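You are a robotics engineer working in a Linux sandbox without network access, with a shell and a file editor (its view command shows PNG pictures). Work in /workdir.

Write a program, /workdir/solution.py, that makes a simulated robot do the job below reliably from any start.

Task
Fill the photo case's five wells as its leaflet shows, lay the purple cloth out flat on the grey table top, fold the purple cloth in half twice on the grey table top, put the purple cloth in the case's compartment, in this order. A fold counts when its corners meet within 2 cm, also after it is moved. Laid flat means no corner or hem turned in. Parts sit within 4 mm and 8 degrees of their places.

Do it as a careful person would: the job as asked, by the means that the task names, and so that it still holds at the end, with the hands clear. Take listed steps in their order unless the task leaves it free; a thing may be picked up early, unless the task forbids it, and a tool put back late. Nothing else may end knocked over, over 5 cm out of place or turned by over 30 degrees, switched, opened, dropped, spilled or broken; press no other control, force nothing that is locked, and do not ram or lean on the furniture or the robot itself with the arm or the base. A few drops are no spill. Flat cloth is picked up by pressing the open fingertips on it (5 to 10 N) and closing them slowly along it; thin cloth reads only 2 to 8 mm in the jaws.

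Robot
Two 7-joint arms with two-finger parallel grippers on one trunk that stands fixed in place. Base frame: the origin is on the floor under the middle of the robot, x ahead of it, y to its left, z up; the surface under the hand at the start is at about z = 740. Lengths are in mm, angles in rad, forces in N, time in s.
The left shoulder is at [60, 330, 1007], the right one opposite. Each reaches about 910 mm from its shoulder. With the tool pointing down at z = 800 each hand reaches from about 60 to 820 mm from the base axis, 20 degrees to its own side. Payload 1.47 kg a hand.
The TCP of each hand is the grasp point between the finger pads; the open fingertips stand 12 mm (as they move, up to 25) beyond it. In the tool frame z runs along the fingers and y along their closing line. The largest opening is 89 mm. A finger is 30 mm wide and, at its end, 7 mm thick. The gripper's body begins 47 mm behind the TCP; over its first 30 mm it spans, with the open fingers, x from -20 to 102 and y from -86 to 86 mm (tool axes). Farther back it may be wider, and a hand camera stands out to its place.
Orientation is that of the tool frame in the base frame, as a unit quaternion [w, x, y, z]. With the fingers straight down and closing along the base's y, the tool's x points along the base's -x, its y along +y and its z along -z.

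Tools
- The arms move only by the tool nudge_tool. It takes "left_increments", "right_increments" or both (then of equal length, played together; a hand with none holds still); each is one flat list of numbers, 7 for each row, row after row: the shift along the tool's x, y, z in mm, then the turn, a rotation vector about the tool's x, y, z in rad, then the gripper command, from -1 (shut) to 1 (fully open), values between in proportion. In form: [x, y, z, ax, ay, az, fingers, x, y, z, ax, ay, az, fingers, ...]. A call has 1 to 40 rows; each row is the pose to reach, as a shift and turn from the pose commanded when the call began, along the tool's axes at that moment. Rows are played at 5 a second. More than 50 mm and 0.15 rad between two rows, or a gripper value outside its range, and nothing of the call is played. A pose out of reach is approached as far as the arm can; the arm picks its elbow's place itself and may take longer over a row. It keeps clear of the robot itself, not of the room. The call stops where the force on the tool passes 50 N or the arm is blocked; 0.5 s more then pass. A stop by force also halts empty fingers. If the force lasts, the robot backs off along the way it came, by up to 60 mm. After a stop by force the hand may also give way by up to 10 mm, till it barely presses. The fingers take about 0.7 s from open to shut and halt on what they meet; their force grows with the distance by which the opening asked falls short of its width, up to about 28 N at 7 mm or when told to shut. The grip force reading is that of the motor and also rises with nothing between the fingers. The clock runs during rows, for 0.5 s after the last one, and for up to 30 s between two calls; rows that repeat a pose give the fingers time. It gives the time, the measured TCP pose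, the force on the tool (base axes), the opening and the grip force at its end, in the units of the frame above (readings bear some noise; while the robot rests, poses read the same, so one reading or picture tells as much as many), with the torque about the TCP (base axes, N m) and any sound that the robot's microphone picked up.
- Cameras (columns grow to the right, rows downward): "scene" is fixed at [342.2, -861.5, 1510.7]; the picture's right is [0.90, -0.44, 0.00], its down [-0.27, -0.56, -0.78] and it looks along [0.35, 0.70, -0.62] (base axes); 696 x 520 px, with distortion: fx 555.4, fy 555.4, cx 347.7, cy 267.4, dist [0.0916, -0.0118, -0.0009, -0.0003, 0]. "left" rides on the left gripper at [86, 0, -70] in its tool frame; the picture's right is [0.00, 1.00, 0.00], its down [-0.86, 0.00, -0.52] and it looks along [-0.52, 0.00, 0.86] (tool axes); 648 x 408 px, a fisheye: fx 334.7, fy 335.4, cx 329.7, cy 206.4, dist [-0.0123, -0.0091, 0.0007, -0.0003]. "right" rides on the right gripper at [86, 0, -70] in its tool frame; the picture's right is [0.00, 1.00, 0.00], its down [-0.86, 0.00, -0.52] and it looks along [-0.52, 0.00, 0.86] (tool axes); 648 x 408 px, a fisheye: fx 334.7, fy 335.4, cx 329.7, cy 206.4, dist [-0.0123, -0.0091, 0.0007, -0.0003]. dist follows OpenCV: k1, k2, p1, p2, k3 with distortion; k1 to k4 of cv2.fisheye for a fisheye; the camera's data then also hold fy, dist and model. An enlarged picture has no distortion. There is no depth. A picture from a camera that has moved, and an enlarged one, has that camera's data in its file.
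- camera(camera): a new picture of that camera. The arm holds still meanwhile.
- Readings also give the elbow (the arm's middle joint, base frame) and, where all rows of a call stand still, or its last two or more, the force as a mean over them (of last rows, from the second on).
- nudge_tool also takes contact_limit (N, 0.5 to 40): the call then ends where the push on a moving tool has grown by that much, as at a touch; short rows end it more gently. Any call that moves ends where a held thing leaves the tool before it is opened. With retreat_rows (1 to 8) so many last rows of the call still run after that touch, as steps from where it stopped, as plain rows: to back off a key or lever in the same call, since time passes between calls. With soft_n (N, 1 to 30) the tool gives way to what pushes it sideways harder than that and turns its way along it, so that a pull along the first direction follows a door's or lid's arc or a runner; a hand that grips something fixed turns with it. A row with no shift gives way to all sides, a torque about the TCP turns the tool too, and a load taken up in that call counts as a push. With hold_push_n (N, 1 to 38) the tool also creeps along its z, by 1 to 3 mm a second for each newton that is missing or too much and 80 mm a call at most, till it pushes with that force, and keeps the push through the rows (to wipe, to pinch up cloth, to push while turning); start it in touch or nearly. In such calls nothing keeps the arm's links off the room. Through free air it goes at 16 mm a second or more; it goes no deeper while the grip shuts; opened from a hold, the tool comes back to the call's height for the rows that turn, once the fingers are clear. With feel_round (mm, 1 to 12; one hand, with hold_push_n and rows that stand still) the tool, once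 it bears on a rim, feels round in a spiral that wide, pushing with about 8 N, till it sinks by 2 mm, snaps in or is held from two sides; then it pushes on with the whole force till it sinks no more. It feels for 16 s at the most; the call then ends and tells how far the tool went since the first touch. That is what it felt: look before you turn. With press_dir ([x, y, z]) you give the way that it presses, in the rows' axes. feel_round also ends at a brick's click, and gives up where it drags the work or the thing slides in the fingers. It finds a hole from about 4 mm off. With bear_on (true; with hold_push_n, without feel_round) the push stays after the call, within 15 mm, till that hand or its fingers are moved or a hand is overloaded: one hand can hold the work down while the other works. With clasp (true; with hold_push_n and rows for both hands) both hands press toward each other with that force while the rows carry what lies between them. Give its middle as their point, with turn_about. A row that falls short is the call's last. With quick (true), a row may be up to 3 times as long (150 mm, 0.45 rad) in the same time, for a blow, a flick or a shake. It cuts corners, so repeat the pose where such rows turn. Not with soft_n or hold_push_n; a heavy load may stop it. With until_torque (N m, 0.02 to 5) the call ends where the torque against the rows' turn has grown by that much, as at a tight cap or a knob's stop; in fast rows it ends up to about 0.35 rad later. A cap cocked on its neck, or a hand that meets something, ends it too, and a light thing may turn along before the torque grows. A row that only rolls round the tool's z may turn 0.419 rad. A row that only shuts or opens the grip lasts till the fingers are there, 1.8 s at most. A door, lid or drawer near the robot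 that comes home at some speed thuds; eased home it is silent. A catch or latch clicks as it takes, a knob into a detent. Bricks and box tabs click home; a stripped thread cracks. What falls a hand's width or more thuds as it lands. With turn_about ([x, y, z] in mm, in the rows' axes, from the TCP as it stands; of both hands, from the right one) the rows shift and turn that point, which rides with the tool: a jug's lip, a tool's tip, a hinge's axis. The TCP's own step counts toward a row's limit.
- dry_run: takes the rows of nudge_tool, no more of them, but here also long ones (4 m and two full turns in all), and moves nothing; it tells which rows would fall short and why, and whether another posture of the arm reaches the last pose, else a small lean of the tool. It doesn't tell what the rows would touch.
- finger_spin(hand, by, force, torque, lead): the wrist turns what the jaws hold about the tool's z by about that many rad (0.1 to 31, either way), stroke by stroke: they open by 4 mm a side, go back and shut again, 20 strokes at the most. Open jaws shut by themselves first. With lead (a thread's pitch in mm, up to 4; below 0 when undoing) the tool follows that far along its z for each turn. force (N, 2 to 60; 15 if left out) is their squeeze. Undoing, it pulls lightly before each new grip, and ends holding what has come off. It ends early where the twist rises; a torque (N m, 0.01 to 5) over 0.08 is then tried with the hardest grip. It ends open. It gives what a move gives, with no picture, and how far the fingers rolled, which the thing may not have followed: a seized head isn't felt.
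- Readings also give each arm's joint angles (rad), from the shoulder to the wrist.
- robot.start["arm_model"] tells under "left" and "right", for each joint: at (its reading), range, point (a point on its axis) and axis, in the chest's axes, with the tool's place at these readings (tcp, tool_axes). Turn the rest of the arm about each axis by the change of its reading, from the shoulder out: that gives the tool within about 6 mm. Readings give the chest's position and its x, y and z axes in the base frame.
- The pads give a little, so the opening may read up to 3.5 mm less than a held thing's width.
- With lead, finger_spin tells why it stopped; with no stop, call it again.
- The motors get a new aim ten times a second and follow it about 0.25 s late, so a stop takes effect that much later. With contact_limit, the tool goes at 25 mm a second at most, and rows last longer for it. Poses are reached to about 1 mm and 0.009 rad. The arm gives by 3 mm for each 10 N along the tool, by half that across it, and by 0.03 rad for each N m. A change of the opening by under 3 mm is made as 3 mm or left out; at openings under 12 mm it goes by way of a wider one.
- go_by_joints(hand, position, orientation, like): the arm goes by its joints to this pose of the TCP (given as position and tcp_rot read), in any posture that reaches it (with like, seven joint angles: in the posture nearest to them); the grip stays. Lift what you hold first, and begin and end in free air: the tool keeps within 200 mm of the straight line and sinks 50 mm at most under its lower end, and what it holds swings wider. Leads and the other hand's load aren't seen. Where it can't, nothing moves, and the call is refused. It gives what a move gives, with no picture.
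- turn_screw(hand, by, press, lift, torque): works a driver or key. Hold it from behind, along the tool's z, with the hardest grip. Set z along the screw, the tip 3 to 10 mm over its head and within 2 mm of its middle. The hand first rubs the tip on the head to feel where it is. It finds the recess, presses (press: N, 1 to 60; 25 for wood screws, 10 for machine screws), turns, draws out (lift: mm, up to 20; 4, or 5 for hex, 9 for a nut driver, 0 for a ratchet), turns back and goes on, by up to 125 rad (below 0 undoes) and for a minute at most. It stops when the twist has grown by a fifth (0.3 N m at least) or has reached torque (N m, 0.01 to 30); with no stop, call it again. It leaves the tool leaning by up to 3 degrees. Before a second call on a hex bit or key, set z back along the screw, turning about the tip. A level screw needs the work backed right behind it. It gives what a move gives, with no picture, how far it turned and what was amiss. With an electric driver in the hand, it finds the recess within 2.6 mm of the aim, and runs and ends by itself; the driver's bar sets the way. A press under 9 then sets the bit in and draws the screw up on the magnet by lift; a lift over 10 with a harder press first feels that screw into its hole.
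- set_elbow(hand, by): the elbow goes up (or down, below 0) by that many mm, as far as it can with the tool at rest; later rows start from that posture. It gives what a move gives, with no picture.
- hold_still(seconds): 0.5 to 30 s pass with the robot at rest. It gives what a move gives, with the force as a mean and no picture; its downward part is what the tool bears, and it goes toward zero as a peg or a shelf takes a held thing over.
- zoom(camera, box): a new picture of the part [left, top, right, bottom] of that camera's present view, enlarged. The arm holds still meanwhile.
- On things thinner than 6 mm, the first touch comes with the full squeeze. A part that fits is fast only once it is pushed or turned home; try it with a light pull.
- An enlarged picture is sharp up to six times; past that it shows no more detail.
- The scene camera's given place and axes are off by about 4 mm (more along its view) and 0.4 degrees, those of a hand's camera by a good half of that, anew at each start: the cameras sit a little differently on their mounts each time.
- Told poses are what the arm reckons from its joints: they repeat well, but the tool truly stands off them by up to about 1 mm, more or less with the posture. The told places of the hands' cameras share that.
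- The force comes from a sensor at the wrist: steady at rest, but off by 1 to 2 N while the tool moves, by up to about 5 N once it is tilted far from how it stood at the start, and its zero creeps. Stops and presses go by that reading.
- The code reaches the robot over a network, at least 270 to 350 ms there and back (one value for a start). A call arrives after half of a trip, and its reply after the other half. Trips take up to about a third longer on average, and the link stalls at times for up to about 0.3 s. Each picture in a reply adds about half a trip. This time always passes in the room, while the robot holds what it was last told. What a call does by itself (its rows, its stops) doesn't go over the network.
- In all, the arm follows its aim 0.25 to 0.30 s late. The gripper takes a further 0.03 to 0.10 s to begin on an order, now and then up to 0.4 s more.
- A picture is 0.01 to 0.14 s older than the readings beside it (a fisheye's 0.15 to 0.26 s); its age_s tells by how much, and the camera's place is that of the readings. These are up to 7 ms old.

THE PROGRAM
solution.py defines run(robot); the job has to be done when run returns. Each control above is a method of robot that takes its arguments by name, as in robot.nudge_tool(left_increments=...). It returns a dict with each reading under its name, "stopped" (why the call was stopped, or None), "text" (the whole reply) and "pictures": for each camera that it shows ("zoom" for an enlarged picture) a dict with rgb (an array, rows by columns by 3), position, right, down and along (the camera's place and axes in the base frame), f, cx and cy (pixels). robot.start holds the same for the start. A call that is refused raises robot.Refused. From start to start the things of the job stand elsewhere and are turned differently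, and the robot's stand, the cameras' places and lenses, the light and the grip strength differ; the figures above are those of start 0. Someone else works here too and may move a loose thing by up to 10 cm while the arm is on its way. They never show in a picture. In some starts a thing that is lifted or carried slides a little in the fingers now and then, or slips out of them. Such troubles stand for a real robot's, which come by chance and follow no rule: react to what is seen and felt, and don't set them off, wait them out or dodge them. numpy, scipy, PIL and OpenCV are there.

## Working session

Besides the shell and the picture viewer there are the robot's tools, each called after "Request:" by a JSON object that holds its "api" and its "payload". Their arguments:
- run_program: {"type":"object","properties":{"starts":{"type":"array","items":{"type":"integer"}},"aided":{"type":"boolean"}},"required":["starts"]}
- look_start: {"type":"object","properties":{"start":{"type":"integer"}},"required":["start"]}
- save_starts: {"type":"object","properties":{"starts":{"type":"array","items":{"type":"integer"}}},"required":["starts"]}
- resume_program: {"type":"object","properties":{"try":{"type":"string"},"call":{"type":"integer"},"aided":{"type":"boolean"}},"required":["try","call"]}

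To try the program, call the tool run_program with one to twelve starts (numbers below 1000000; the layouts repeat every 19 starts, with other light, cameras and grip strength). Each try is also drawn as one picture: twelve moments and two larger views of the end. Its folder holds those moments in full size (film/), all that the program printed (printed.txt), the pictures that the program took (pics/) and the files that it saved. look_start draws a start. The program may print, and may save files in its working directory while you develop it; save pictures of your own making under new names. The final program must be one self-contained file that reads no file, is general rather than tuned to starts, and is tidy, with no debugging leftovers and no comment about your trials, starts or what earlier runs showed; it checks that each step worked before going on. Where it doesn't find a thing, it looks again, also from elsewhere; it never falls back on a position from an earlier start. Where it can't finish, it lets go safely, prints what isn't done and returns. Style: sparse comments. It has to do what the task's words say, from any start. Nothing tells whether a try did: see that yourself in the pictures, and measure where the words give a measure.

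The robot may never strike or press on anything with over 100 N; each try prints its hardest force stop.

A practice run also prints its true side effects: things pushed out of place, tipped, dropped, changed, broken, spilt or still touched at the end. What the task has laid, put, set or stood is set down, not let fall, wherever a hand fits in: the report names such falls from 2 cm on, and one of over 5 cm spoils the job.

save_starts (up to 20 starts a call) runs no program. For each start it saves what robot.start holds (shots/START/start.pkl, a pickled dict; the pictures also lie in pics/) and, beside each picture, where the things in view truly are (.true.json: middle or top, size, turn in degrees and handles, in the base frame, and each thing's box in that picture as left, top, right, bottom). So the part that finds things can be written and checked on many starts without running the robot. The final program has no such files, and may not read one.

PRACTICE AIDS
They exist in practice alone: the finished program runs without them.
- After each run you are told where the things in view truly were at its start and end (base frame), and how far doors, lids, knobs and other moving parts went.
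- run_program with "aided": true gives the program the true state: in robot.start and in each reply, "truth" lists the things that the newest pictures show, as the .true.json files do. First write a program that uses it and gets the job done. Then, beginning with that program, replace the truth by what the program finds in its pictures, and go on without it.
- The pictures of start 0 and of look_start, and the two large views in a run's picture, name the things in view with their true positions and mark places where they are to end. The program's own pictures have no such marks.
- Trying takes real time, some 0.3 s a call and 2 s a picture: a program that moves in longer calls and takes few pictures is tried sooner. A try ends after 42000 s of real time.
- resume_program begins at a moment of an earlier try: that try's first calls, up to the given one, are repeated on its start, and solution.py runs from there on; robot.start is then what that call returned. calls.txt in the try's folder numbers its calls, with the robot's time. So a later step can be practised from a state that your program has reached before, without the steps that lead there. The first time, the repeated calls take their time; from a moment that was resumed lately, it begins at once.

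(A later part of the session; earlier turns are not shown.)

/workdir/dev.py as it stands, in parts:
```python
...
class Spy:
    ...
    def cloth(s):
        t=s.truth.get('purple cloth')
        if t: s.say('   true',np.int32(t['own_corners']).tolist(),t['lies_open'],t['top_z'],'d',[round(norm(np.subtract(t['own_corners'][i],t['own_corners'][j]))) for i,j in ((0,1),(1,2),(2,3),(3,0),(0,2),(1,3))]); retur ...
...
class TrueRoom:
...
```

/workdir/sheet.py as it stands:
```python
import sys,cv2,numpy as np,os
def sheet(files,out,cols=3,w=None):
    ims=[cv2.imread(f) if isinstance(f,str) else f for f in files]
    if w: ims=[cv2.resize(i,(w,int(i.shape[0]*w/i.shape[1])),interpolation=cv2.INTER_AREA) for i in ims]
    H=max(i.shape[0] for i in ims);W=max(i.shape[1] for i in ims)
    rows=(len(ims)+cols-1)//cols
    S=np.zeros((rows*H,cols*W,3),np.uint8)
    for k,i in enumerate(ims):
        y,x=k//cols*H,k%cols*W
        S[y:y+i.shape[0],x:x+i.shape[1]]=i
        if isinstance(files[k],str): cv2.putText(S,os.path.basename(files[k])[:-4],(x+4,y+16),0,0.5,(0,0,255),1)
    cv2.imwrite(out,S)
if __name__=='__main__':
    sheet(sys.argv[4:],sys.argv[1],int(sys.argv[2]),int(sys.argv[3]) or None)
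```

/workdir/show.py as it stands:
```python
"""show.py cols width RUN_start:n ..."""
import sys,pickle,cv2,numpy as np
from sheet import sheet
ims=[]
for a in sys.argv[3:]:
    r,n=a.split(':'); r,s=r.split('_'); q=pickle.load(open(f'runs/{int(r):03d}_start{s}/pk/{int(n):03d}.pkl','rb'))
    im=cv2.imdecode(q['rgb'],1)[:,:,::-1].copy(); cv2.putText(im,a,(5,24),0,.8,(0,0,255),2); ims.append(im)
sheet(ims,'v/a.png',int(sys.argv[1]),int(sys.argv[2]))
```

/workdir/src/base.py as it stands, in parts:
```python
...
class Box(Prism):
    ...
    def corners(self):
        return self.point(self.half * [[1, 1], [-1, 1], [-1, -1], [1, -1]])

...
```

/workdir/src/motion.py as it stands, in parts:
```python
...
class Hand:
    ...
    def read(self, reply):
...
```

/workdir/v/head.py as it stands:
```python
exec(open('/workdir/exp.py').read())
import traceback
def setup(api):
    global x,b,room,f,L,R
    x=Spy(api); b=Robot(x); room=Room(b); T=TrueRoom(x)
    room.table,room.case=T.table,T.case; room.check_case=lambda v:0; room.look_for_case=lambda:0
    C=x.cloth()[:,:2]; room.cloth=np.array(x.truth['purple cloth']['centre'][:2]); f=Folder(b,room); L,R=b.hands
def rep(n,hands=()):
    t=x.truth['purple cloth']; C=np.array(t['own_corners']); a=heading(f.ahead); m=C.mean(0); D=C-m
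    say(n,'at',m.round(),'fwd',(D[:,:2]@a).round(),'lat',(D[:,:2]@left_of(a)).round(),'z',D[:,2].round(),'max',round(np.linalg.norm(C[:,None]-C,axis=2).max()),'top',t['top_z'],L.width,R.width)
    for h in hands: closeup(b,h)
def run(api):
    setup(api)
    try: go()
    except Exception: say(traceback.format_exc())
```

View /workdir/v/a.png

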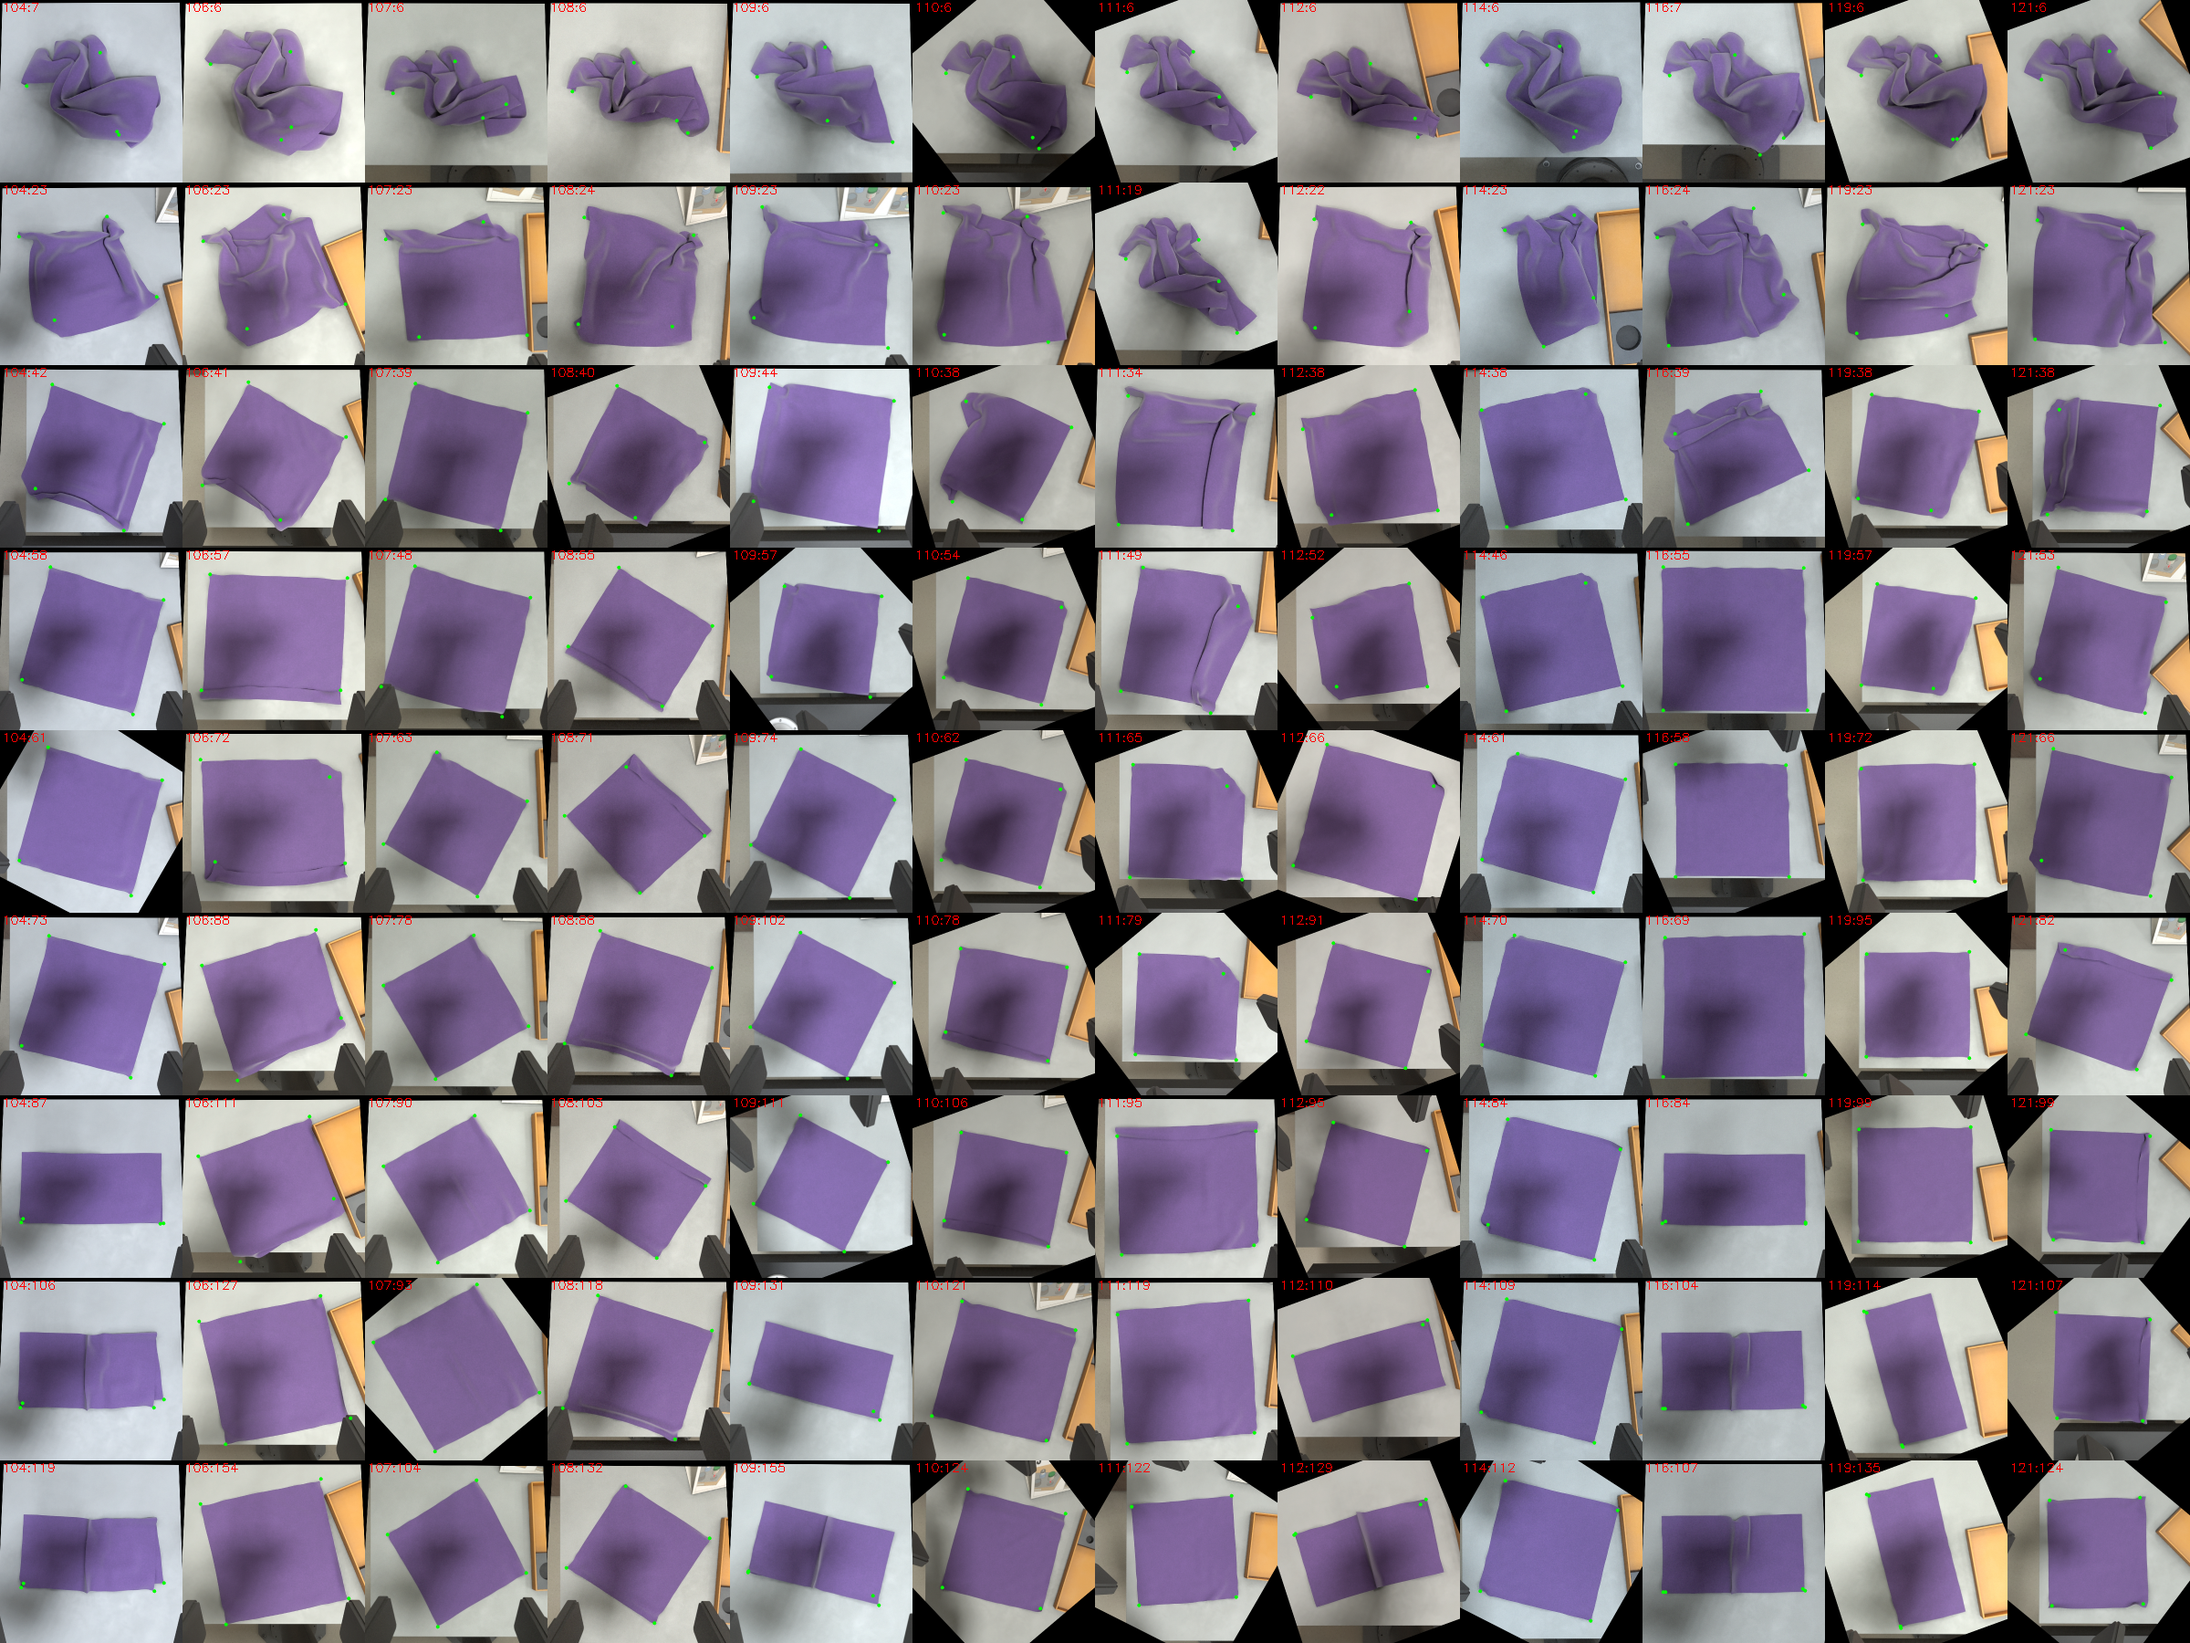

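```bash
cd /workdir && cat > v/f1stat.py <<'E'
import re,glob,sys,numpy as np
for d in sorted(sum((glob.glob('runs/'+g) for g in sys.argv[1].split(',')),[])):
    T=open(d+'/log.txt').read().split('\n'); last=None; st=0
    for i,l in enumerate(T):
        if l=='PHASE fold the cloth': st=1; before=last; way=None
        if st and l.startswith('  way'): way=l
        if l.startswith('survey'):
            c=T[i+1]; C=np.array(eval(c[8:c.index(']]')+2]),float); last=C; lo=c[c.index(']]')+2:].split()[:2]
            if st and way:
                st=0; m=re.search(r'\] (-?\d+) -> (\[.*?\]) (\d+)',way); a0=np.radians(float(m[1])); end=np.array(eval(m[2])); a=np.radians(float(m[3]))
                h0=np.array([np.cos(a0),np.sin(a0)]); h=np.array([np.cos(a),np.sin(a)]); n=np.array([-h[1],h[0]])
                front=(before[:,:2]-before[:,:2].mean(0))@h0>0
                s=''
                for side in (1,-1):
                    for k in sorted(range(4),key=lambda k:-front[k].astype(int)):
                        lat=(C[k,:2]-end)@n
                        if lat*side>0: s+=f" {'B' if front[k] else 'T'}{k}:z{before[k,2]-741:2.0f}>({-(C[k,:2]-end)@h:3.0f},{abs(lat):3.0f},{C[k,2]-741:2.0f})"
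                    s+=' |'
                D=eval(c[c.index(' d ')+3:]); print(d[5:].replace('_start','_').ljust(8),s,sorted(D)[:2],*lo)
E
python3 v/f1stat.py '047*,053*,054*'
```

```text
047_70    B0:z 0>(151,173, 0) T1:z 1>(154,170, 4) | B3:z 0>(152,170, 0) T2:z 0>(152,169, 0) | [1, 6] 0.5 758.0
047_73    B2:z-1>(148,174, 0) T1:z 0>(153,165, 1) | B3:z 7>(155,172, 0) T0:z 0>(156,177, 0) | [5, 10] 0.5 747.0
047_75    B0:z 6>(148,177, 0) T1:z 1>(153,176, 3) | B3:z 0>(151,158, 0) T2:z 1>(150,169, 2) | [6, 11] 0.51 755.0
047_77    B0:z 0>(149,169, 0) T3:z 2>(151,173, 3) | B1:z 0>(151,171, 1) T2:z 0>(157,169, 0) | [5, 6] 0.52 753.0
047_77    B0:z 0>(150,174, 0) T1:z21>(132,152,24) | B3:z 5>(150,169, 1) T2:z-4>(139,175, 6) | [13, 37] 0.51 765.0
047_83    B3:z 1>(147,169, 0) T0:z 0>(155,174, 2) | B2:z 7>(153,175, 0) T1:z12>(153,166,14) | [9, 17] 0.51 755.0
053_86    B2:z 5>(149,168, 1) T1:z 0>(149,169, 2) | B3:z10>(147,173, 0) T0:z 0>(154,171, 4) | [1, 8] 0.49 754.0
053_87    B2:z 0>(154,169, 0) T3:z 5>(152,168, 5) | B1:z 0>(149,174, 4) T0:z 0>(149,175, 6) | [2, 5] 0.51 750.0
053_87    B1:z 0>(151,164, 9) T2:z 3>(150,170, 8) | B0:z 7>(149,181, 0) T3:z12>(140,161,14) | [6, 25] 0.51 755.0
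053_88    B0:z 0>(152,176, 0) T1:z 7>(152,165,10) | B3:z 0>(154,171, 0) T2:z 0>(153,174, 0) | [3, 15] 0.52 752.0
053_88    B0:z 5>(152,168, 0) T3:z 0>(156,167, 1) | B1:z 5>(147,172, 1) T2:z 7>(154,170, 5) | [4, 8] 0.51 752.0
053_89    B2:z 0>(151,167, 0) T3:z 0>(152,165, 0) | B1:z 0>(151,176, 0) T0:z 0>(152,177, 0) | [1, 2] 0.5 755.0
053_89    B0:z 0>(154,169, 0) T1:z 0>(153,170, 0) | B3:z 0>(149,178, 4) T2:z 0>(150,173, 4) | [1, 5] 0.51 750.0
053_90    B3:z 0>(154,175, 0) T2:z 0>(152,170, 1) | B0:z 0>(151,170, 2) T1:z-2>(153,171, 3) | [2, 5] 0.51 753.0
053_90    B2:z 0>(150,173, 0) T1:z 0>(154,169, 0) | B3:z 0>(153,172, 0) T0:z 0>(154,172, 0) | [1, 6] 0.51 748.0
053_90    B2:z13>(149,167, 0) T3:z11>(142,160,13) | B1:z 3>(151,172, 0) T0:z 8>(153,173, 8) | [8, 16] 0.51 756.0
053_91    B0:z 0>(152,166, 0) T3:z 0>(155,170, 0) | B1:z 0>(147,177, 8) T2:z 8>(151,171, 9) | [4, 7] 0.51 753.0
053_91    B0:z 4>(145,179, 0) T1:z11>(147,170,14) | B3:z12>(151,168, 0) T2:z 5>(151,174, 6) | [9, 17] 0.5 758.0
053_92    B3:z 0>(154,173, 3) T2:z 0>(156,172, 4) | B0:z 0>(153,173, 0) T1:z 0>(150,173, 1) | [2, 3] 0.49 758.0
053_92    B2:z 0>(153,172, 0) T1:z 0>(155,169, 0) | B3:z 0>(141,161,10) T0:z 7>(152,165,13) | [4, 12] 0.49 754.0
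053_93    B1:z 0>(153,168, 0) T2:z 0>(153,167, 0) | B0:z10>(149,174, 0) T3:z 0>(152,180, 1) | [1, 6] 0.51 754.0
053_93    B0:z15>(148,169, 0) T1:z 0>(151,164, 1) | B3:z 3>(150,174, 0) T2:z 0>(148,176, 1) | [2, 6] 0.5 756.0
053_95    B2:z 0>(152,171, 5) T3:z10>(148,166,15) | B1:z 7>(120,141, 0) T0:z 0>(149,170, 0) | [12, 41] 0.51 756.0
053_98    B1:z 3>(151,173, 5) T0:z 6>(155,173, 7) | B2:z14>(152,167, 0) T3:z 9>(144,163,14) | [4, 16] 0.51 755.0
054_104   B0:z 0>(153,173, 0) T3:z 9>(144,168,10) | B1:z 0>(155,174, 0) T2:z 0>(156,166, 0) | [8, 14] 0.5 752.0
054_104   B3:z 0>(152,168, 6) T0:z 0>(152,173, 6) | B2:z10>(151,171, 0) T1:z13>(148,165,14) | [5, 16] 0.5 755.0
054_106   B1:z 1>(153,166, 1) T0:z 0>(151,173, 0) | B2:z 5>(152,175, 1) T3:z 0>(155,167, 1) | [7, 9] 0.51 750.0
054_106   B3:z 0>(153,166, 6) T2:z 0>(149,173, 5) | B0:z 1>(144,180, 2) T1:z27>(146,165,14) | [7, 19] 0.51 755.0
054_107   B0:z 3>(151,168, 0) T3:z 0>(154,179, 0) | B1:z 0>(151,172, 9) T2:z 0>(155,164, 8) | [9, 12] 0.51 752.0
054_108   B3:z24>(136,153, 0) T0:z14>(146,170,22) | B2:z 2>(154,172, 5) T1:z13>(146,167,16) | [14, 30] 0.51 763.0
054_109   B0:z 5>(151,172, 0) T1:z11>(149,171,12) | B3:z10>(136,154,-1) T2:z 9>(153,176,11) | [12, 30] 0.51 753.0
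054_110   B1:z15>(121,150, 0) T2:z 0>(149,167,15) | B0:z 8>(150,176, 0) T3:z21>(151,170,18) | [19, 36] 0.51 759.0
054_110   B1:z13>(151,165, 0) T2:z 0>(153,170, 2) | B0:z 0>(147,178, 0) T3:z 4>(150,166, 6) | [6, 14] 0.51 748.0
054_111   B2:z 2>(154,177, 0) T3:z 9>(155,169,10) | B1:z 0>(150,169, 5) T0:z 1>(151,171, 6) | [2, 13] 0.51 755.0
054_111   B0:z 8>(153,179, 0) T3:z 7>(153,174, 9) | B1:z 9>(152,166, 0) T2:z 0>(155,171, 0) | [5, 10] 0.51 755.0
054_112   B2:z 7>(152,174, 0) T3:z21>(145,160,22) | B1:z 8>(152,174, 0) T0:z 3>(152,174, 4) | [4, 27] 0.51 763.0
054_112   B0:z 0>(153,173, 6) T1:z10>(151,170,11) | B3:z 0>(154,171, 0) T2:z 0>(150,174, 0) | [5, 6] 0.52 752.0
054_114   B2:z 8>(152,173, 0) T3:z17>(145,169,18) | B1:z 7>(138,151, 0) T0:z 0>(150,169, 0) | [20, 21] 0.51 760.0
054_116   B0:z 0>(150,170, 0) T3:z 0>(154,177, 0) | B1:z 0>(152,171, 0) T2:z 0>(155,171, 0) | [3, 8] 0.52 747.0
054_116   B3:z 8>(154,172, 0) T0:z 0>(154,171, 0) | B2:z 7>(149,178, 0) T1:z17>(144,168,19) | [1, 22] 0.51 760.0
054_119   B2:z 0>(154,171, 3) T3:z11>(148,165,12) | B1:z 0>(148,175, 0) T0:z 5>(149,170, 7) | [8, 12] 0.51 753.0
054_119   B1:z 0>(156,165, 1) T2:z 0>(153,172, 0) | B0:z10>(148,177, 7) T3:z13>(149,161,17) | [8, 19] 0.52 758.0
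054_121   B0:z11>(155,173, 0) T1:z14>(143,162,16) | B3:z 0>(150,170, 7) T2:z11>(153,174, 8) | [5, 23] 0.51 757.0
```

```bash
cd /workdir
cat v/e51.py; ls runs/051*/pk; cat runs/051*/log.txt | sed 's/ real=[0-9./]*//; s/ q\[[^]]*\]//g' | cut -c1-190
```

```text
exec(open('/workdir/v/head.py').read())
def go():
    V=variant(); f.ahead=V.get('nose',330)
    L.mount[:3]=V.get('mount',[-0.6,2.5,-0.3])
    s=f.survey(TABLE_Z+3)
    def parts(s):
        cr=min(s.edges,key=lambda e:abs(wrap(facing(e)-f.ahead))); hem=max(s.edges,key=lambda e:abs(wrap(facing(e)-f.ahead)))
        return cr,hem,heading(facing(hem)+180)
    cr,hem,n=parts(s); rep('before')
    if V['d']:
        p=s.inside_middle(cr,V.get('at',45))
        g,route=f.stroke(p,p+V['d']*n,[facing(cr)+90],V.get('sw',80)); h=g.hands[0]
        f.touch(g,route,None)
        b.play({h:[(h.pos+q*at(V['d']*n,0),h.rot,g.opening) for q in ramp(np.arange(9),3,7)]},hold_push_n=V.get('SF',4))
        rep('slid'); f.release([h],g.opening); s=f.survey(TABLE_Z+3); cr,hem,n=parts(s); rep('after')
        b.zoom(L,at(hem.mean(0),742),60)
    spots=[s.inside_middle(hem,V.get('inset',18)),s.inside_middle(cr,22)]
    leans0=Planner.leans
    def leans(self,hand,tip,yaw,roll,opening,before):
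        for c,p in leans0(self,hand,tip,yaw,roll,opening,before):
            if before or norm(tip[:2]-spots[0])>1 or p.rot[:2,2]@n>V.get('lean',0.15): yield c,p
    Planner.leans=leans
    grasps=[g for a in bearing(n)+np.array([90,-90]) for g in f.planner.grasps(a,48,[(xy,a) for xy in spots])]
    sheet=Sheet(norm(spots[0]-spots[1]),150,95,12,SLANT)
    def frames(grasp,end,goal):
        span=min(grasp.span,sheet.span-2)
        return [grasp.start,grasp.frame(grasp.middle,grasp.ahead,sheet.top,span),*sheet.carry(grasp,grasp.middle,grasp.ahead,end,goal,span),*sheet.lay(grasp,end,goal)]
    g,end,goal,route=f.planner.best_way([(0,g) for g in grasps],sheet,f.lure_packet,frames)
    B,A=g.hands; W=V.get('W',80); pB,rB,_=route[B][0]; pB=pB+(tip_length(48)-tip_length(W))*rB[:,2]
    f.approach({A:(route[A][0][0]+HOVER*UP,route[A][0][1],48),B:(pB+HOVER*UP,rB,W)},None)
    b.follow({A:[(route[A][0][0]-2*UP,None,None)],B:[(pB+25*UP-at(30*n,0),None,None)]},speed=25,settle=0,contact_limit=5)
    f.gather([A],48,0); say('A',A.width); x.cloth(); p=A.pos
    def pic(): b.zoom(B,at(hem.mean(0)+10*n,750),70)
    pic()
    for z in V['lift']: b.move(A,p+z*UP,speed=60); x.cloth(); pic()
    b.follow({B:[(pB+45*UP-at(30*n,0),None,None),(pB+45*UP,None,None)]})
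    b.move(B,pB-2*UP,speed=25,settle=0,contact_limit=5); pic()
    for ws in ([W]*3+[*np.arange(W-8,30,-8)],[28,20,0,0]):
        w0=B.opening; b.play({B:[(B.pos-(tip_length(max(w,16))-tip_length(w0))*rB[:,2],B.rot,w) for w in ws]},hold_push_n=V.get('F',6)); pic()
    say('pinched',[h.width for h in route]); x.cloth()
    f.carry(route,1,2); b.look(B)
    if V.get('lay',1):
        f.ahead,room.cloth=goal,end-75*heading(goal)
        f.lay(route,2,32); rep('laid'); s=f.survey(TABLE_Z+9); f.is_packet(s)
002.pkl
003.pkl
007.pkl
009.pkl
011.pkl
014.pkl
016.pkl
018.pkl
020.pkl
025.pkl
026.pkl
028.pkl
029.pkl
   true [[428, 413, 741], [419, 404, 741], [253, 108, 744], [257, 119, 742]] 0.51 753.0 d [13, 339, 12, 340, 352, 328]
VARIANT dict(d=0,inset=22,lift=[20,45])
[1] {left: 2, right: 2} t=177.4 L[370.5,190.0,1139.7] F[0.7,-0.6,0.1] w88.8 R[390.2,-290.1,1026.7] F[-0.1,0.0,0.1] w31.4
[2] camera {camera: left}
[3] zoom {camera: left, box: [195.0, 43.0, 469.0, 317.0]}
survey [410.1, 218.6] 50.1 [([399.0, 27.0], 0.0), ([569.0, 322.0], 0.0), ([424.0, 409.0], 0.0), ([253.0, 109.0], 0.0)] [168, 339, 169, 343]
   true [[428, 413, 741], [419, 404, 741], [253, 108, 744], [257, 119, 742]] 0.51 753.0 d [13, 339, 12, 340, 352, 328]
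before at [339.0, 261.0, 742.0] fwd [1.0, -2.0, 2.0, -0.0] lat [176.0, 164.0, -176.0, -164.0] z [-1.0, -1.0, 2.0, 0.0] max 352 top 753.0 88.8 31.4
  way 5.2 [('r', [357.0, 250.0], -30), ('l', [462.0, 188.0], -210)] -120 -> [410.0, 105.0] 270 [[10, 20, 20, 20, 20, 16, 20, 20], [20, 20, 10, 10, 10, 11, 19, 34]]
[4] {right: 36, left: 36} t=204.0 L[469.4,182.5,837.0] F[0.3,-0.9,0.3] w48.5 R[355.1,250.8,826.9] F[-0.2,0.6,0.0] w79.9
[5] {left: 15, right: 15, contact_limit: 5} t=208.3 L[469.5,183.9,768.2] F[0.6,-0.9,0.9] w48.5 R[328.2,266.6,782.9] F[0.1,0.6,0.1] w79.9 !! ["stopped in row 15 (left hand): the force on the 
[6] {left: 9, hold_push_n: 8.0} t=217.2 L[470.3,183.9,769.3] F[0.4,-0.4,8.3] w4.4
A 4.4
   true [[443, 398, 741], [432, 392, 741], [274, 100, 744], [276, 111, 742]] 0.48 759.0 d [13, 332, 11, 332, 343, 321]
[7] zoom {camera: right, box: [179.0, 117.0, 478.0, 407.0]}
[8] {left: 3} t=219.4 L[468.6,184.8,786.1] F[0.1,-1.1,0.0] w4.4
   true [[443, 399, 741], [432, 393, 741], [273, 99, 744], [276, 111, 742]] 0.47 775.0 d [13, 334, 13, 333, 345, 322]
[9] zoom {camera: right, box: [178.0, 117.0, 479.0, 407.0]}
[10] {left: 4} t=221.8 L[469.8,183.2,814.1] F[0.2,-0.9,-0.2] w4.4
   true [[443, 389, 741], [432, 383, 741], [283, 104, 744], [286, 116, 742]] 0.44 803.0 d [13, 316, 13, 315, 327, 304]
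[11] zoom {camera: right, box: [178.0, 117.0, 479.0, 407.0]}
[12] {right: 3} t=224.0 R[354.4,250.8,802.0] F[-0.4,0.5,0.0] w79.9
[13] {right: 10, contact_limit: 5} t=227.1 R[354.3,251.8,758.9] F[0.0,0.4,1.4] w79.9 !! ["stopped in row 10 (right hand): the force on the tool changed by as much as was asked; the commanded
[14] zoom {camera: right, box: [135.0, 70.0, 522.0, 407.0]}
[15] {right: 9, hold_push_n: 6} t=230.6 R[353.6,252.9,767.5] F[-0.2,0.1,6.4] w32.6
[16] zoom {camera: right, box: [143.0, 66.0, 511.0, 407.0]}
[17] {right: 4, hold_push_n: 6} t=233.2 R[353.4,252.6,767.9] F[-0.7,-0.1,5.7] w11.8
[18] zoom {camera: right, box: [144.0, 65.0, 511.0, 407.0]}
pinched [11.8, 4.4]
   true [[412, 374, 741], [406, 367, 741], [281, 139, 744], [286, 155, 741]] 0.4 803.0 d [9, 260, 17, 253, 269, 244]
[19] {right: 7, left: 7} t=236.9 L[469.4,185.6,940.5] F[0.0,-1.0,-0.1] w4.4 R[349.5,252.8,935.7] F[-0.4,0.6,-0.1] w11.5
  w [11.5, 4.4]
   true [[338, 259, 777], [396, 262, 741], [355, 219, 742], [336, 261, 798]] 0.1 951.0 d [68, 59, 73, 21, 56, 83]
[20] camera {camera: right}
[21] {right: 17, left: 17} t=241.8 L[477.6,135.6,802.4] F[0.1,-1.1,-0.1] w4.4 R[349.4,131.9,799.8] F[0.7,0.3,0.8] w11.5
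  w [11.5, 4.4]
   true [[316, 272, 741], [415, 332, 741], [377, 254, 741], [313, 222, 744]] 0.27 810.0 d [116, 87, 72, 50, 64, 150]
[22] {right: 11, left: 11, contact_limit: 6} t=245.0 L[478.8,93.6,776.6] F[0.6,-1.5,0.3] w4.4 R[349.1,96.1,776.6] F[0.8,-0.1,0.6] w11.5
[23] {right: 2, left: 2} t=246.8 L[478.5,106.0,783.6] F[0.8,-1.5,0.1] w31.4 R[348.5,109.5,781.0] F[0.5,0.1,0.3] w31.8
[24] {right: 4, left: 4} t=248.6 L[486.0,93.7,849.3] F[0.5,-1.4,0.0] w31.4 R[348.9,100.5,849.4] F[0.8,0.1,0.7] w31.8
[25] camera {camera: right}
[26] camera {camera: left}
laid at [355.0, 247.0, 743.0] fwd [-0.0, -54.0, 16.0, 39.0] lat [-37.0, 63.0, 26.0, -52.0] z [-2.0, -2.0, -1.0, 5.0] max 148 top 774.0 31.4 31.8
[27] {left: 18, right: 18} t=254.7 L[366.7,162.9,1140.2] F[0.9,-0.2,0.1] w88.8 R[390.5,-290.5,1025.5] F[0.0,0.2,0.6] w31.8
[28] camera {camera: left}
[29] zoom {camera: left, box: [228.0, 75.0, 432.0, 279.0]}
survey [413.0, 176.1] 30.5 [([492.0, 93.0], 0.6), ([525.0, 254.0], 0.1), ([427.0, 294.0], 1.4), ([331.0, 241.0], 2.6), ([305.0, 204.0], 5.3), ([336.0, 63.0], 0.0)] [176, 164, 204, 227]
   true [[318, 247, 741], [418, 301, 741], [381, 231, 742], [303, 208, 748]] 0.31 774.0 d [114, 79, 82, 42, 65, 148]
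  oblong [164.2, 175.5, 204.4, 226.9] 20.772097 20.772097 -37.950394
```

```bash
cd /workdir && d=$(ls runs | grep 051); s=${d#051_start}; python3 show.py 3 520 51_$s:7 51_$s:9 51_$s:11 51_$s:14 51_$s:16 51_$s:18
```

```text
(no output)
```

View /workdir/v/a.png

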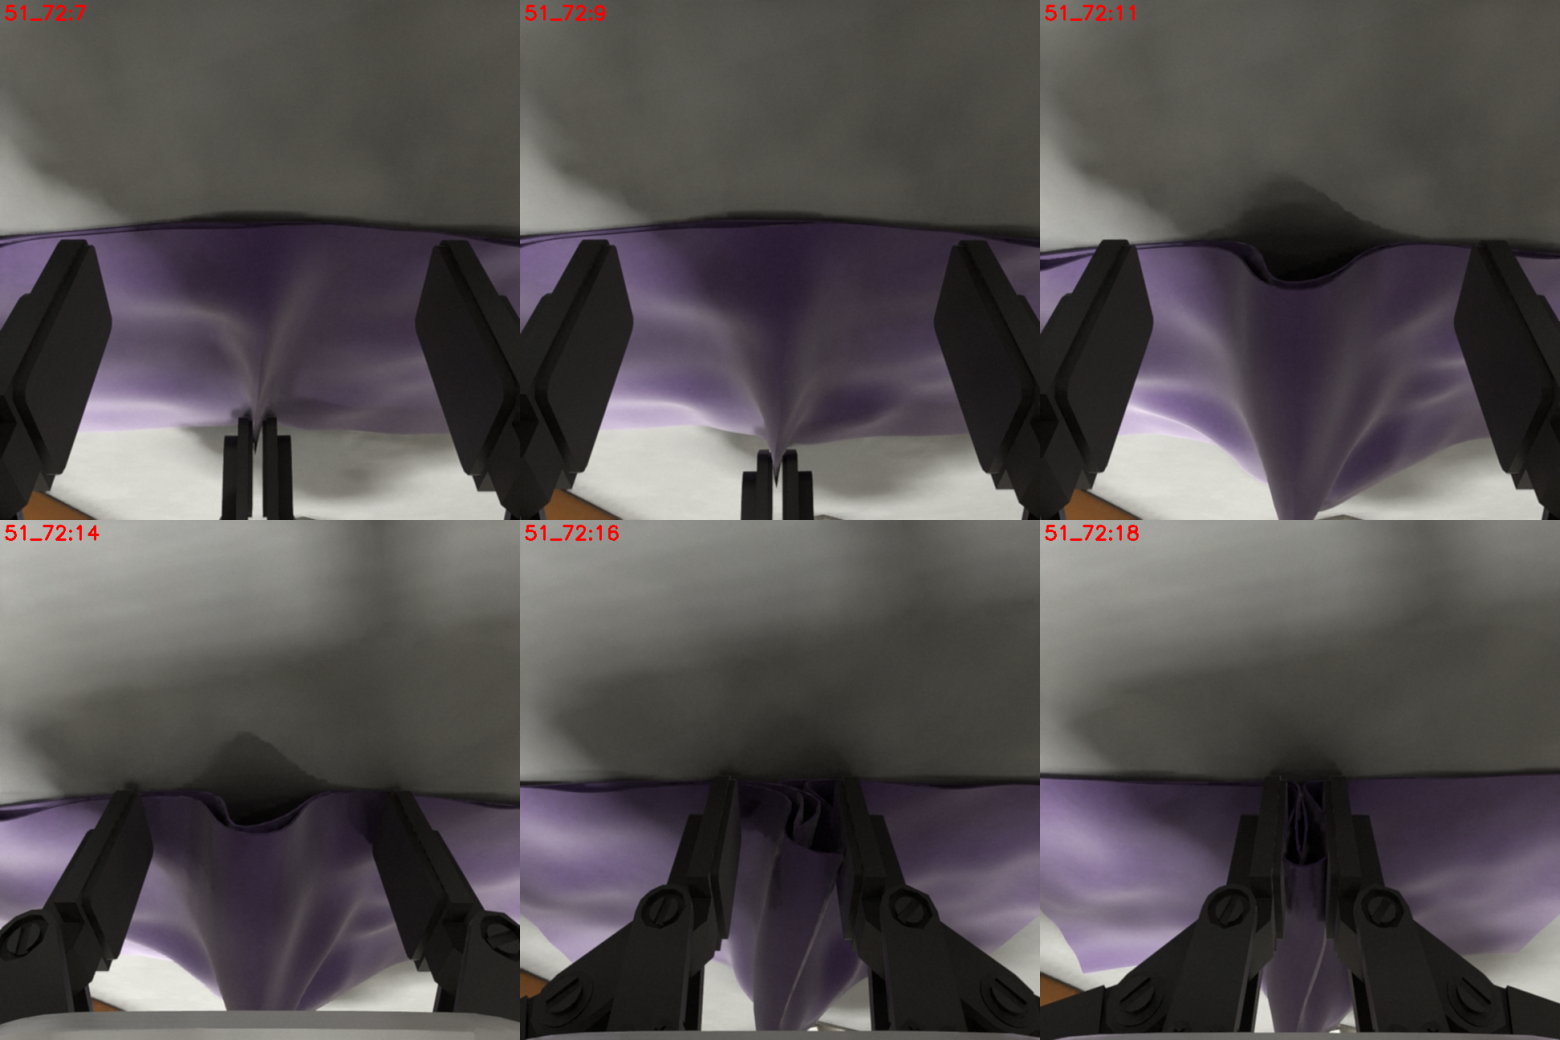

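```bash
cd /workdir && grep -n -A26 "def pinch" v/src_048/cloth.py | head -50; cat v/x_flip.py | head -60; grep -h -E "TENT" runs/048*/log.txt | head -20; cat src/room.py
```

```text
90:    def pinch(self, grasp, route, shape=None, double=False):
91-        """Pinch the cloth up and try the hold. Of two layers the lower one would slip out if the jaws shut while pressing."""
92-        robot, opening = self.robot, grasp.opening
93-        if self.touch(grasp, route, shape):
94-            self.gather(route, opening, self.TENT[0] if double else 0)
95-            if double:
96-                robot.play({hand: [(hand.pos + self.TENT[1] * UP, hand.rot, width) for width in (hand.opening,) * 3 + (0,) * 4] for hand in route})
97-            say("  pinched", [hand.width for hand in route])
98-            Spy.me.cloth()
99-            if all(map(holds_cloth, route)) and robot.follow(above(route, 18), speed=90) and all(map(holds_cloth, route)):
100-                say("  lifted", [hand.width for hand in route])
101-                if not double or min(hand.width for hand in route) > THIN_RIDGE:
102-                    return True
103-            self.unpinch(grasp, route, double)
104-        return False
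105-
106-    TENT = (18, 11)  # dev
107-
108-    def unpinch(self, grasp, route, smooth):
109-        self.robot.follow(above(route, 3), speed=25, settle=0, contact_limit=5)
110-        if smooth:
111-            self.robot.play({hand: [(hand.pos, hand.rot, width) for width in grasp.opening * ramp(np.arange(10), 3, 8)] for hand in route},
112-                            hold_push_n=PINCH_FORCE)
113-        self.release(grasp.hands, grasp.opening)
114-
115-    def scoop(self, grasp, route, shape):
116-        """Slip the lower of the slanted fingers under the raised crease and shut the upper one on it."""

Spy.cap=70*60
def _work(self):
    x=Spy.me; f=self.folder; f.chance=np.random.default_rng(x.no)
    self.room.survey(); self.done=1; self.packer.make_room()
    s=f.survey()
    while 1:
        s=self.fold_and_stow(self.lay_flat(s))
        if self.done==5: say('SUCCESS')
        say('PHASE again'); f.draw_out(s); s=f.survey()
Job.work=_work
_survey0=Folder.survey
def _survey(self,z=TABLE_Z+2,yaw=180):
    s=_survey0(self,z,yaw); x=Spy.me; C=np.array(x.truth['purple cloth']['own_corners'])
    hand=self.robot.left if norm(self.robot.left.pos-s.view.tool[0])<1 else self.robot.right
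    if z>TABLE_Z+3:
        done=[]
        for c in C:
            if all(norm(c-d)>60 for d in done): done.append(c); self.robot.zoom(hand,c,60)
    elif s.share>0.90 and yaw==180 and sys._getframe(1).f_code.co_name=='flatten':
        bad=[q for q in s.edges[:,0] if (c:=C[np.linalg.norm(C[:,:2]-q,axis=1).argmin()])[2]>745 or c[2]>742.5 and 12<norm(c[:2]-q)<45]
        if bad:
            say('IRON',[q.round().tolist() for q in bad],s.depth(np.array(bad)))
            for q in bad: self.robot.zoom(hand,at(q,745),60)
            for q in bad: self.iron(s,q); x.cloth()
            s=_survey0(self,z,yaw)
    return s
Folder.survey=_survey
_pinch0=Folder.pinch
def _pinch(self,grasp,route,shape=None,double=False):
    if not double: self.trials=0; return _pinch0(self,grasp,route,shape)
    self.TENT=[(18,11),(24,11),(13,11),(18,16)][self.chance.integers(4)]; say('TENT',self.TENT)
    return _pinch0(self,grasp,route,shape,True)
Folder.pinch=_pinch
TENT (13, 11)
TENT (13, 11)
TENT (24, 11)
TENT (24, 11)
TENT (13, 11)
TENT (18, 16)
TENT (13, 11)
TENT (18, 16)
TENT (18, 11)
TENT (18, 11)
TENT (13, 11)
TENT (18, 11)
TENT (24, 11)
TENT (18, 11)
TENT (18, 16)
TENT (24, 11)
TENT (24, 11)
TENT (13, 11)
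TENT (24, 11)
TENT (13, 11)


# ---------------------------------------------------------------- what stands where

WELL_PLAY = 1.0


class Room:
    def __init__(self, robot):
        self.robot = robot
        self.table = self.case = self.board = self.leaflet = self.heap = None
        self.cloth = self.overview = None
        self.wells, self.parts = {}, {}
        self.sightings, self.false_leads = [], []

    def survey(self):
        robot, left, right = self.robot, self.robot.left, self.robot.right
        for x, y in ((480, -230), (420, -160), (550, -300)):
            robot.follow({left: [(*left.vantage(at([x, y + 490], TABLE_Z), 590, 90, -18), MAX_OPENING)],
                          right: [(*right.vantage(at([x, y], TABLE_Z), 590, 270, -26, 26), MAX_OPENING)]})
            views = [robot.look(left), robot.look(right)]
            for hand, view in zip((left, right), views):
                hand.cast = view.cast = colour_cast(view)
            self.table = find_table(*views)
            if self.take_in(views) and self.heap:
                return
        raise GiveUp("the case or the cloth was not found")

    def take_in(self, views):
        case, heap = find_case(views[-1], self.table), find_heap(views, self.table)
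        if heap is not None:
            self.cloth, self.heap = heap.mean(0), Prism(heap, TABLE_Z + 55)
        if case is not None:
            self.case, self.board, self.overview = case, find_board(views[-1], self.table), views[-1]
            known = [thing for thing in (self.case, self.board, self.heap) if thing]
            self.leaflet = find_leaflet(views[-1], self.table, known) or self.leaflet
            say("  room", self.table.centre, case.centre, case.yaw, self.cloth)
        return case is not None

    def look_for_case(self):
        robot, hand = self.robot, self.robot.right
        for yaw in (270, 180, 90):
            target = at(np.minimum(self.case.centre, [550, -180]), TABLE_Z)
            robot.travel(hand, *hand.vantage(target, 560, yaw, -24, 24))
            if self.take_in([robot.look(hand)]):
                return
        raise GiveUp("the case was not found")

    def check_case(self, view):
        """Look for the case anew unless the picture shows it where it was."""
        case = find_case(view, self.table)
        if case is None or np.abs(case.corners() - self.case.corners()).max() > 15:
            self.robot.rearrange({})
            self.look_for_case()

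    def compartment(self):
        return Box(self.case.point(COMPARTMENT_AT), self.case.yaw, *COMPARTMENT_SIZE)

    def foam(self):
        return Box(self.case.point(FOAM_AT), self.case.yaw, *FOAM_SIZE)

    def well_view(self, yaw, distance=290, along=0):
        hand, target = self.robot.right, at(self.case.point(np.add(FOAM_AT, [0, along])), CASE_TOP)
        yaw += bearing(target - hand.shoulder)
        self.robot.travel(hand, *hand.vantage(target, distance, yaw, -12 if distance > 250 else 0, 20))
        return self.robot.zoom(hand, target, 0.42 * distance)

    def measure_wells(self, first_yaw):
        """Find the wells, give each its part by width, and learn how the right camera sits."""
        kinds = sorted(KINDS, key=lambda kind: -kind.radius)
        views = [self.well_view(first_yaw)]
        wells = find_wells(views[0], self.foam())
        if wells is None or np.abs(wells[:, 2] - [kind.radius + WELL_PLAY for kind in kinds]).max() > 2:
            return False
        wells[:, 2] = [kind.radius + WELL_PLAY for kind in kinds]
        views += [self.well_view(*pose) for pose in ((-70, 180, -50), (-160,), (-250,), (-250, 180, 50))]
        mount, places, seen = calibrate(views, wells)
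        say("  calibrated", mount, seen * 100)
        if seen > 0.8:
            self.robot.right.mount = mount
            self.overview.remount(mount)
            self.case = find_case(self.overview, self.table) or self.case
            self.wells = dict(zip(kinds, self.case.local(places)))
        return seen > 0.8

    def well(self, kind):
        return self.case.point(self.wells[kind])

    def ground(self, xy):
        if self.case.gap(xy) < 0:
            return CASE_FLOOR if self.compartment().gap(xy) < 0 else CASE_TOP
        return BOARD_TOP if self.board and self.board.gap(xy) < 0 else TABLE_Z

    def look_for_parts(self, kinds, attempt):
        """Note roughly where those parts are; each attempt looks from another place."""
        robot, hand = self.robot, self.robot.right
        corner = self.table.centre - self.table.half
        shift, yaw = (((240, 220), 270), ((240, 260), 180), ((200, 180), 90), ((300, 420), 270))[attempt % 4]
        robot.travel(hand, *hand.vantage(at(corner + shift, TABLE_Z), 480, yaw, -15, 20), MAX_OPENING)
        robot.untangle(hand)
        view = robot.look(hand)
        self.parts = {kind: part for kind, part in self.parts.items() if kind not in kinds}

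        def allowed(grid):
            free = (self.table.gap(grid) < (15 if attempt < 2 else 90)) & (grid[..., 0] < corner[0] + 450)
            free &= np.linalg.norm(grid - hand.shoulder[:2], axis=-1) < 730
            if self.leaflet:
                free &= self.leaflet.gap(grid) > 20
            return free & (self.case.gap(grid) > 0) if attempt == 0 else free

        self.sightings = [part for part in spot_parts(view, kinds, allowed, self.ground) if part.score > 0.12]
        self.parts.update({kind: leads[0] for kind in kinds if (leads := self.leads(kind))})
        for kind in kinds: say("  spotted", kind.name, [(p.centre[:2].round().tolist(), round(p.score * 100)) for p in self.leads(kind)])  # dev

    def leads(self, kind):
        """The sightings of that kind, the most promising first."""
        def promise(part):
            def here(others):
                return [other for other in others if norm((other.centre - part.centre)[:2]) < 24]

            rival = any(other.score > part.score for other in here(self.sightings))
            refuted = sum(other.kind is kind for other in here(self.false_leads))
            return part.score - 0.15 * rival - 0.25 * refuted - 0.3 * (self.foam().gap(part.centre) < 10)

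        return sorted((part for part in self.sightings if part.kind is kind), key=promise, reverse=True)

    def furniture(self):
        return [thing for thing in (self.case, self.board, self.leaflet) if thing]

    def obstacles(self):
        case = self.case
        walls = [Box(case.point(middle), case.yaw, *size, CASE_TOP) for middle, size in CASE_BLOCKS]
        neighbour = Box(self.table.centre - [0, TABLE_SIZE[1] + 10], 0, *TABLE_SIZE, TABLE_Z + 70)
        stand = [Box(hand.shoulder, 0, 150, 150, hand.shoulder[2] + 80) for hand in self.robot.hands]
        return walls + self.furniture()[1:] + stand + [neighbour, Box([0, 0], 0, 380, 940, TABLE_Z + 20)]

    def clearance(self, hand, position, rot, opening, skip=None):
        """How far the gripper and the wrist stay from what stands on the table, and from its top but for the fingertips."""
        things = self.obstacles() + [part for kind, part in self.parts.items() if kind is not skip]
        local = gripper_points(round(opening))
        points = np.vstack([position + local @ rot.T, hand.shoulder + Posture(hand, position, rot).wrist])
        height = points[:, 2] - TABLE_Z + np.r_[np.where(local[:, 2] > -20, 12, 0), 0]
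        gaps = np.min([height] + [thing.distance(points) for thing in things], axis=0)
        return float(min(gaps[:-1].min(), gaps[-1] - 75))
```

```bash
cd /workdir && python3 - <<'E'
exec(open('dev.py').read())
class X: pass
for n in range(19):
    x=X(); x.no=n; T=TrueRoom(x)
    print(n,'near',round(T.table.centre[0]-393.5),'left',round(T.table.centre[1]+455),'case',T.case.centre.round(),round(T.case.yaw),'maxy',round(T.case.corners()[:,1].max()),'minx',round(T.case.corners()[:,0].min()),'cloth',T.cloth.round())
E
python3 - <<'E'
import cv2,numpy as np
ims=[cv2.imread(f'/workdir/shots/{n}/pics/000_scene.png') for n in (0,1,3,5)]
cv2.imwrite('/workdir/v/a.png',np.vstack([np.hstack(ims[:2]),np.hstack(ims[2:])]))
E
```

```text
0 near 306 left 445 case [ 561. -133.] 6 maxy -8 minx 383 cloth [423. 136.]
1 near 306 left 295 case [ 572. -289.] -9 maxy -156 minx 389 cloth [436. -91.]
2 near 256 left 345 case [ 480. -259.] 10 maxy -123 minx 296 cloth [369. -30.]
3 near 206 left 445 case [478. -64.] 64 maxy 134 minx 307 cloth [359. 141.]
4 near 206 left 445 case [ 520. -154.] -3 maxy -37 minx 347 cloth [398. 168.]
5 near 206 left 445 case [ 382. -108.] 100 maxy 76 minx 246 cloth [376. 159.]
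6 near 256 left 395 case [ 514. -195.] -14 maxy -50 minx 325 cloth [400.  36.]
7 near 206 left 445 case [ 445. -109.] 45 maxy 86 minx 250 cloth [377. 144.]
8 near 306 left 445 case [ 563. -163.] 179 maxy -52 minx 393 cloth [420. 127.]
9 near 206 left 295 case [ 425. -301.] 15 maxy -153 minx 235 cloth [388.   1.]
10 near 256 left 395 case [ 591. -153.] 94 maxy 22 minx 472 cloth [421.  -7.]
11 near 256 left 395 case [ 492. -174.] 22 maxy -11 minx 296 cloth [435. 158.]
12 near 256 left 395 case [ 577. -225.] 3 maxy -108 minx 404 cloth [387.  87.]
13 near 206 left 445 case [ 437. -180.] -5 maxy -58 minx 260 cloth [389.  92.]
14 near 206 left 395 case [ 416. -238.] -1 maxy -127 minx 246 cloth [358.  99.]
15 near 206 left 445 case [ 464. -128.] 163 maxy 24 minx 272 cloth [334. 171.]
16 near 256 left 445 case [ 555. -127.] 84 maxy 51 minx 430 cloth [402. 188.]
17 near 254 left 495 case [ 557. -100.] 12 maxy 41 minx 370 cloth [453.  97.]
18 near 356 left 395 case [ 560. -205.] 10 maxy -69 minx 376 cloth [487.  62.]
```

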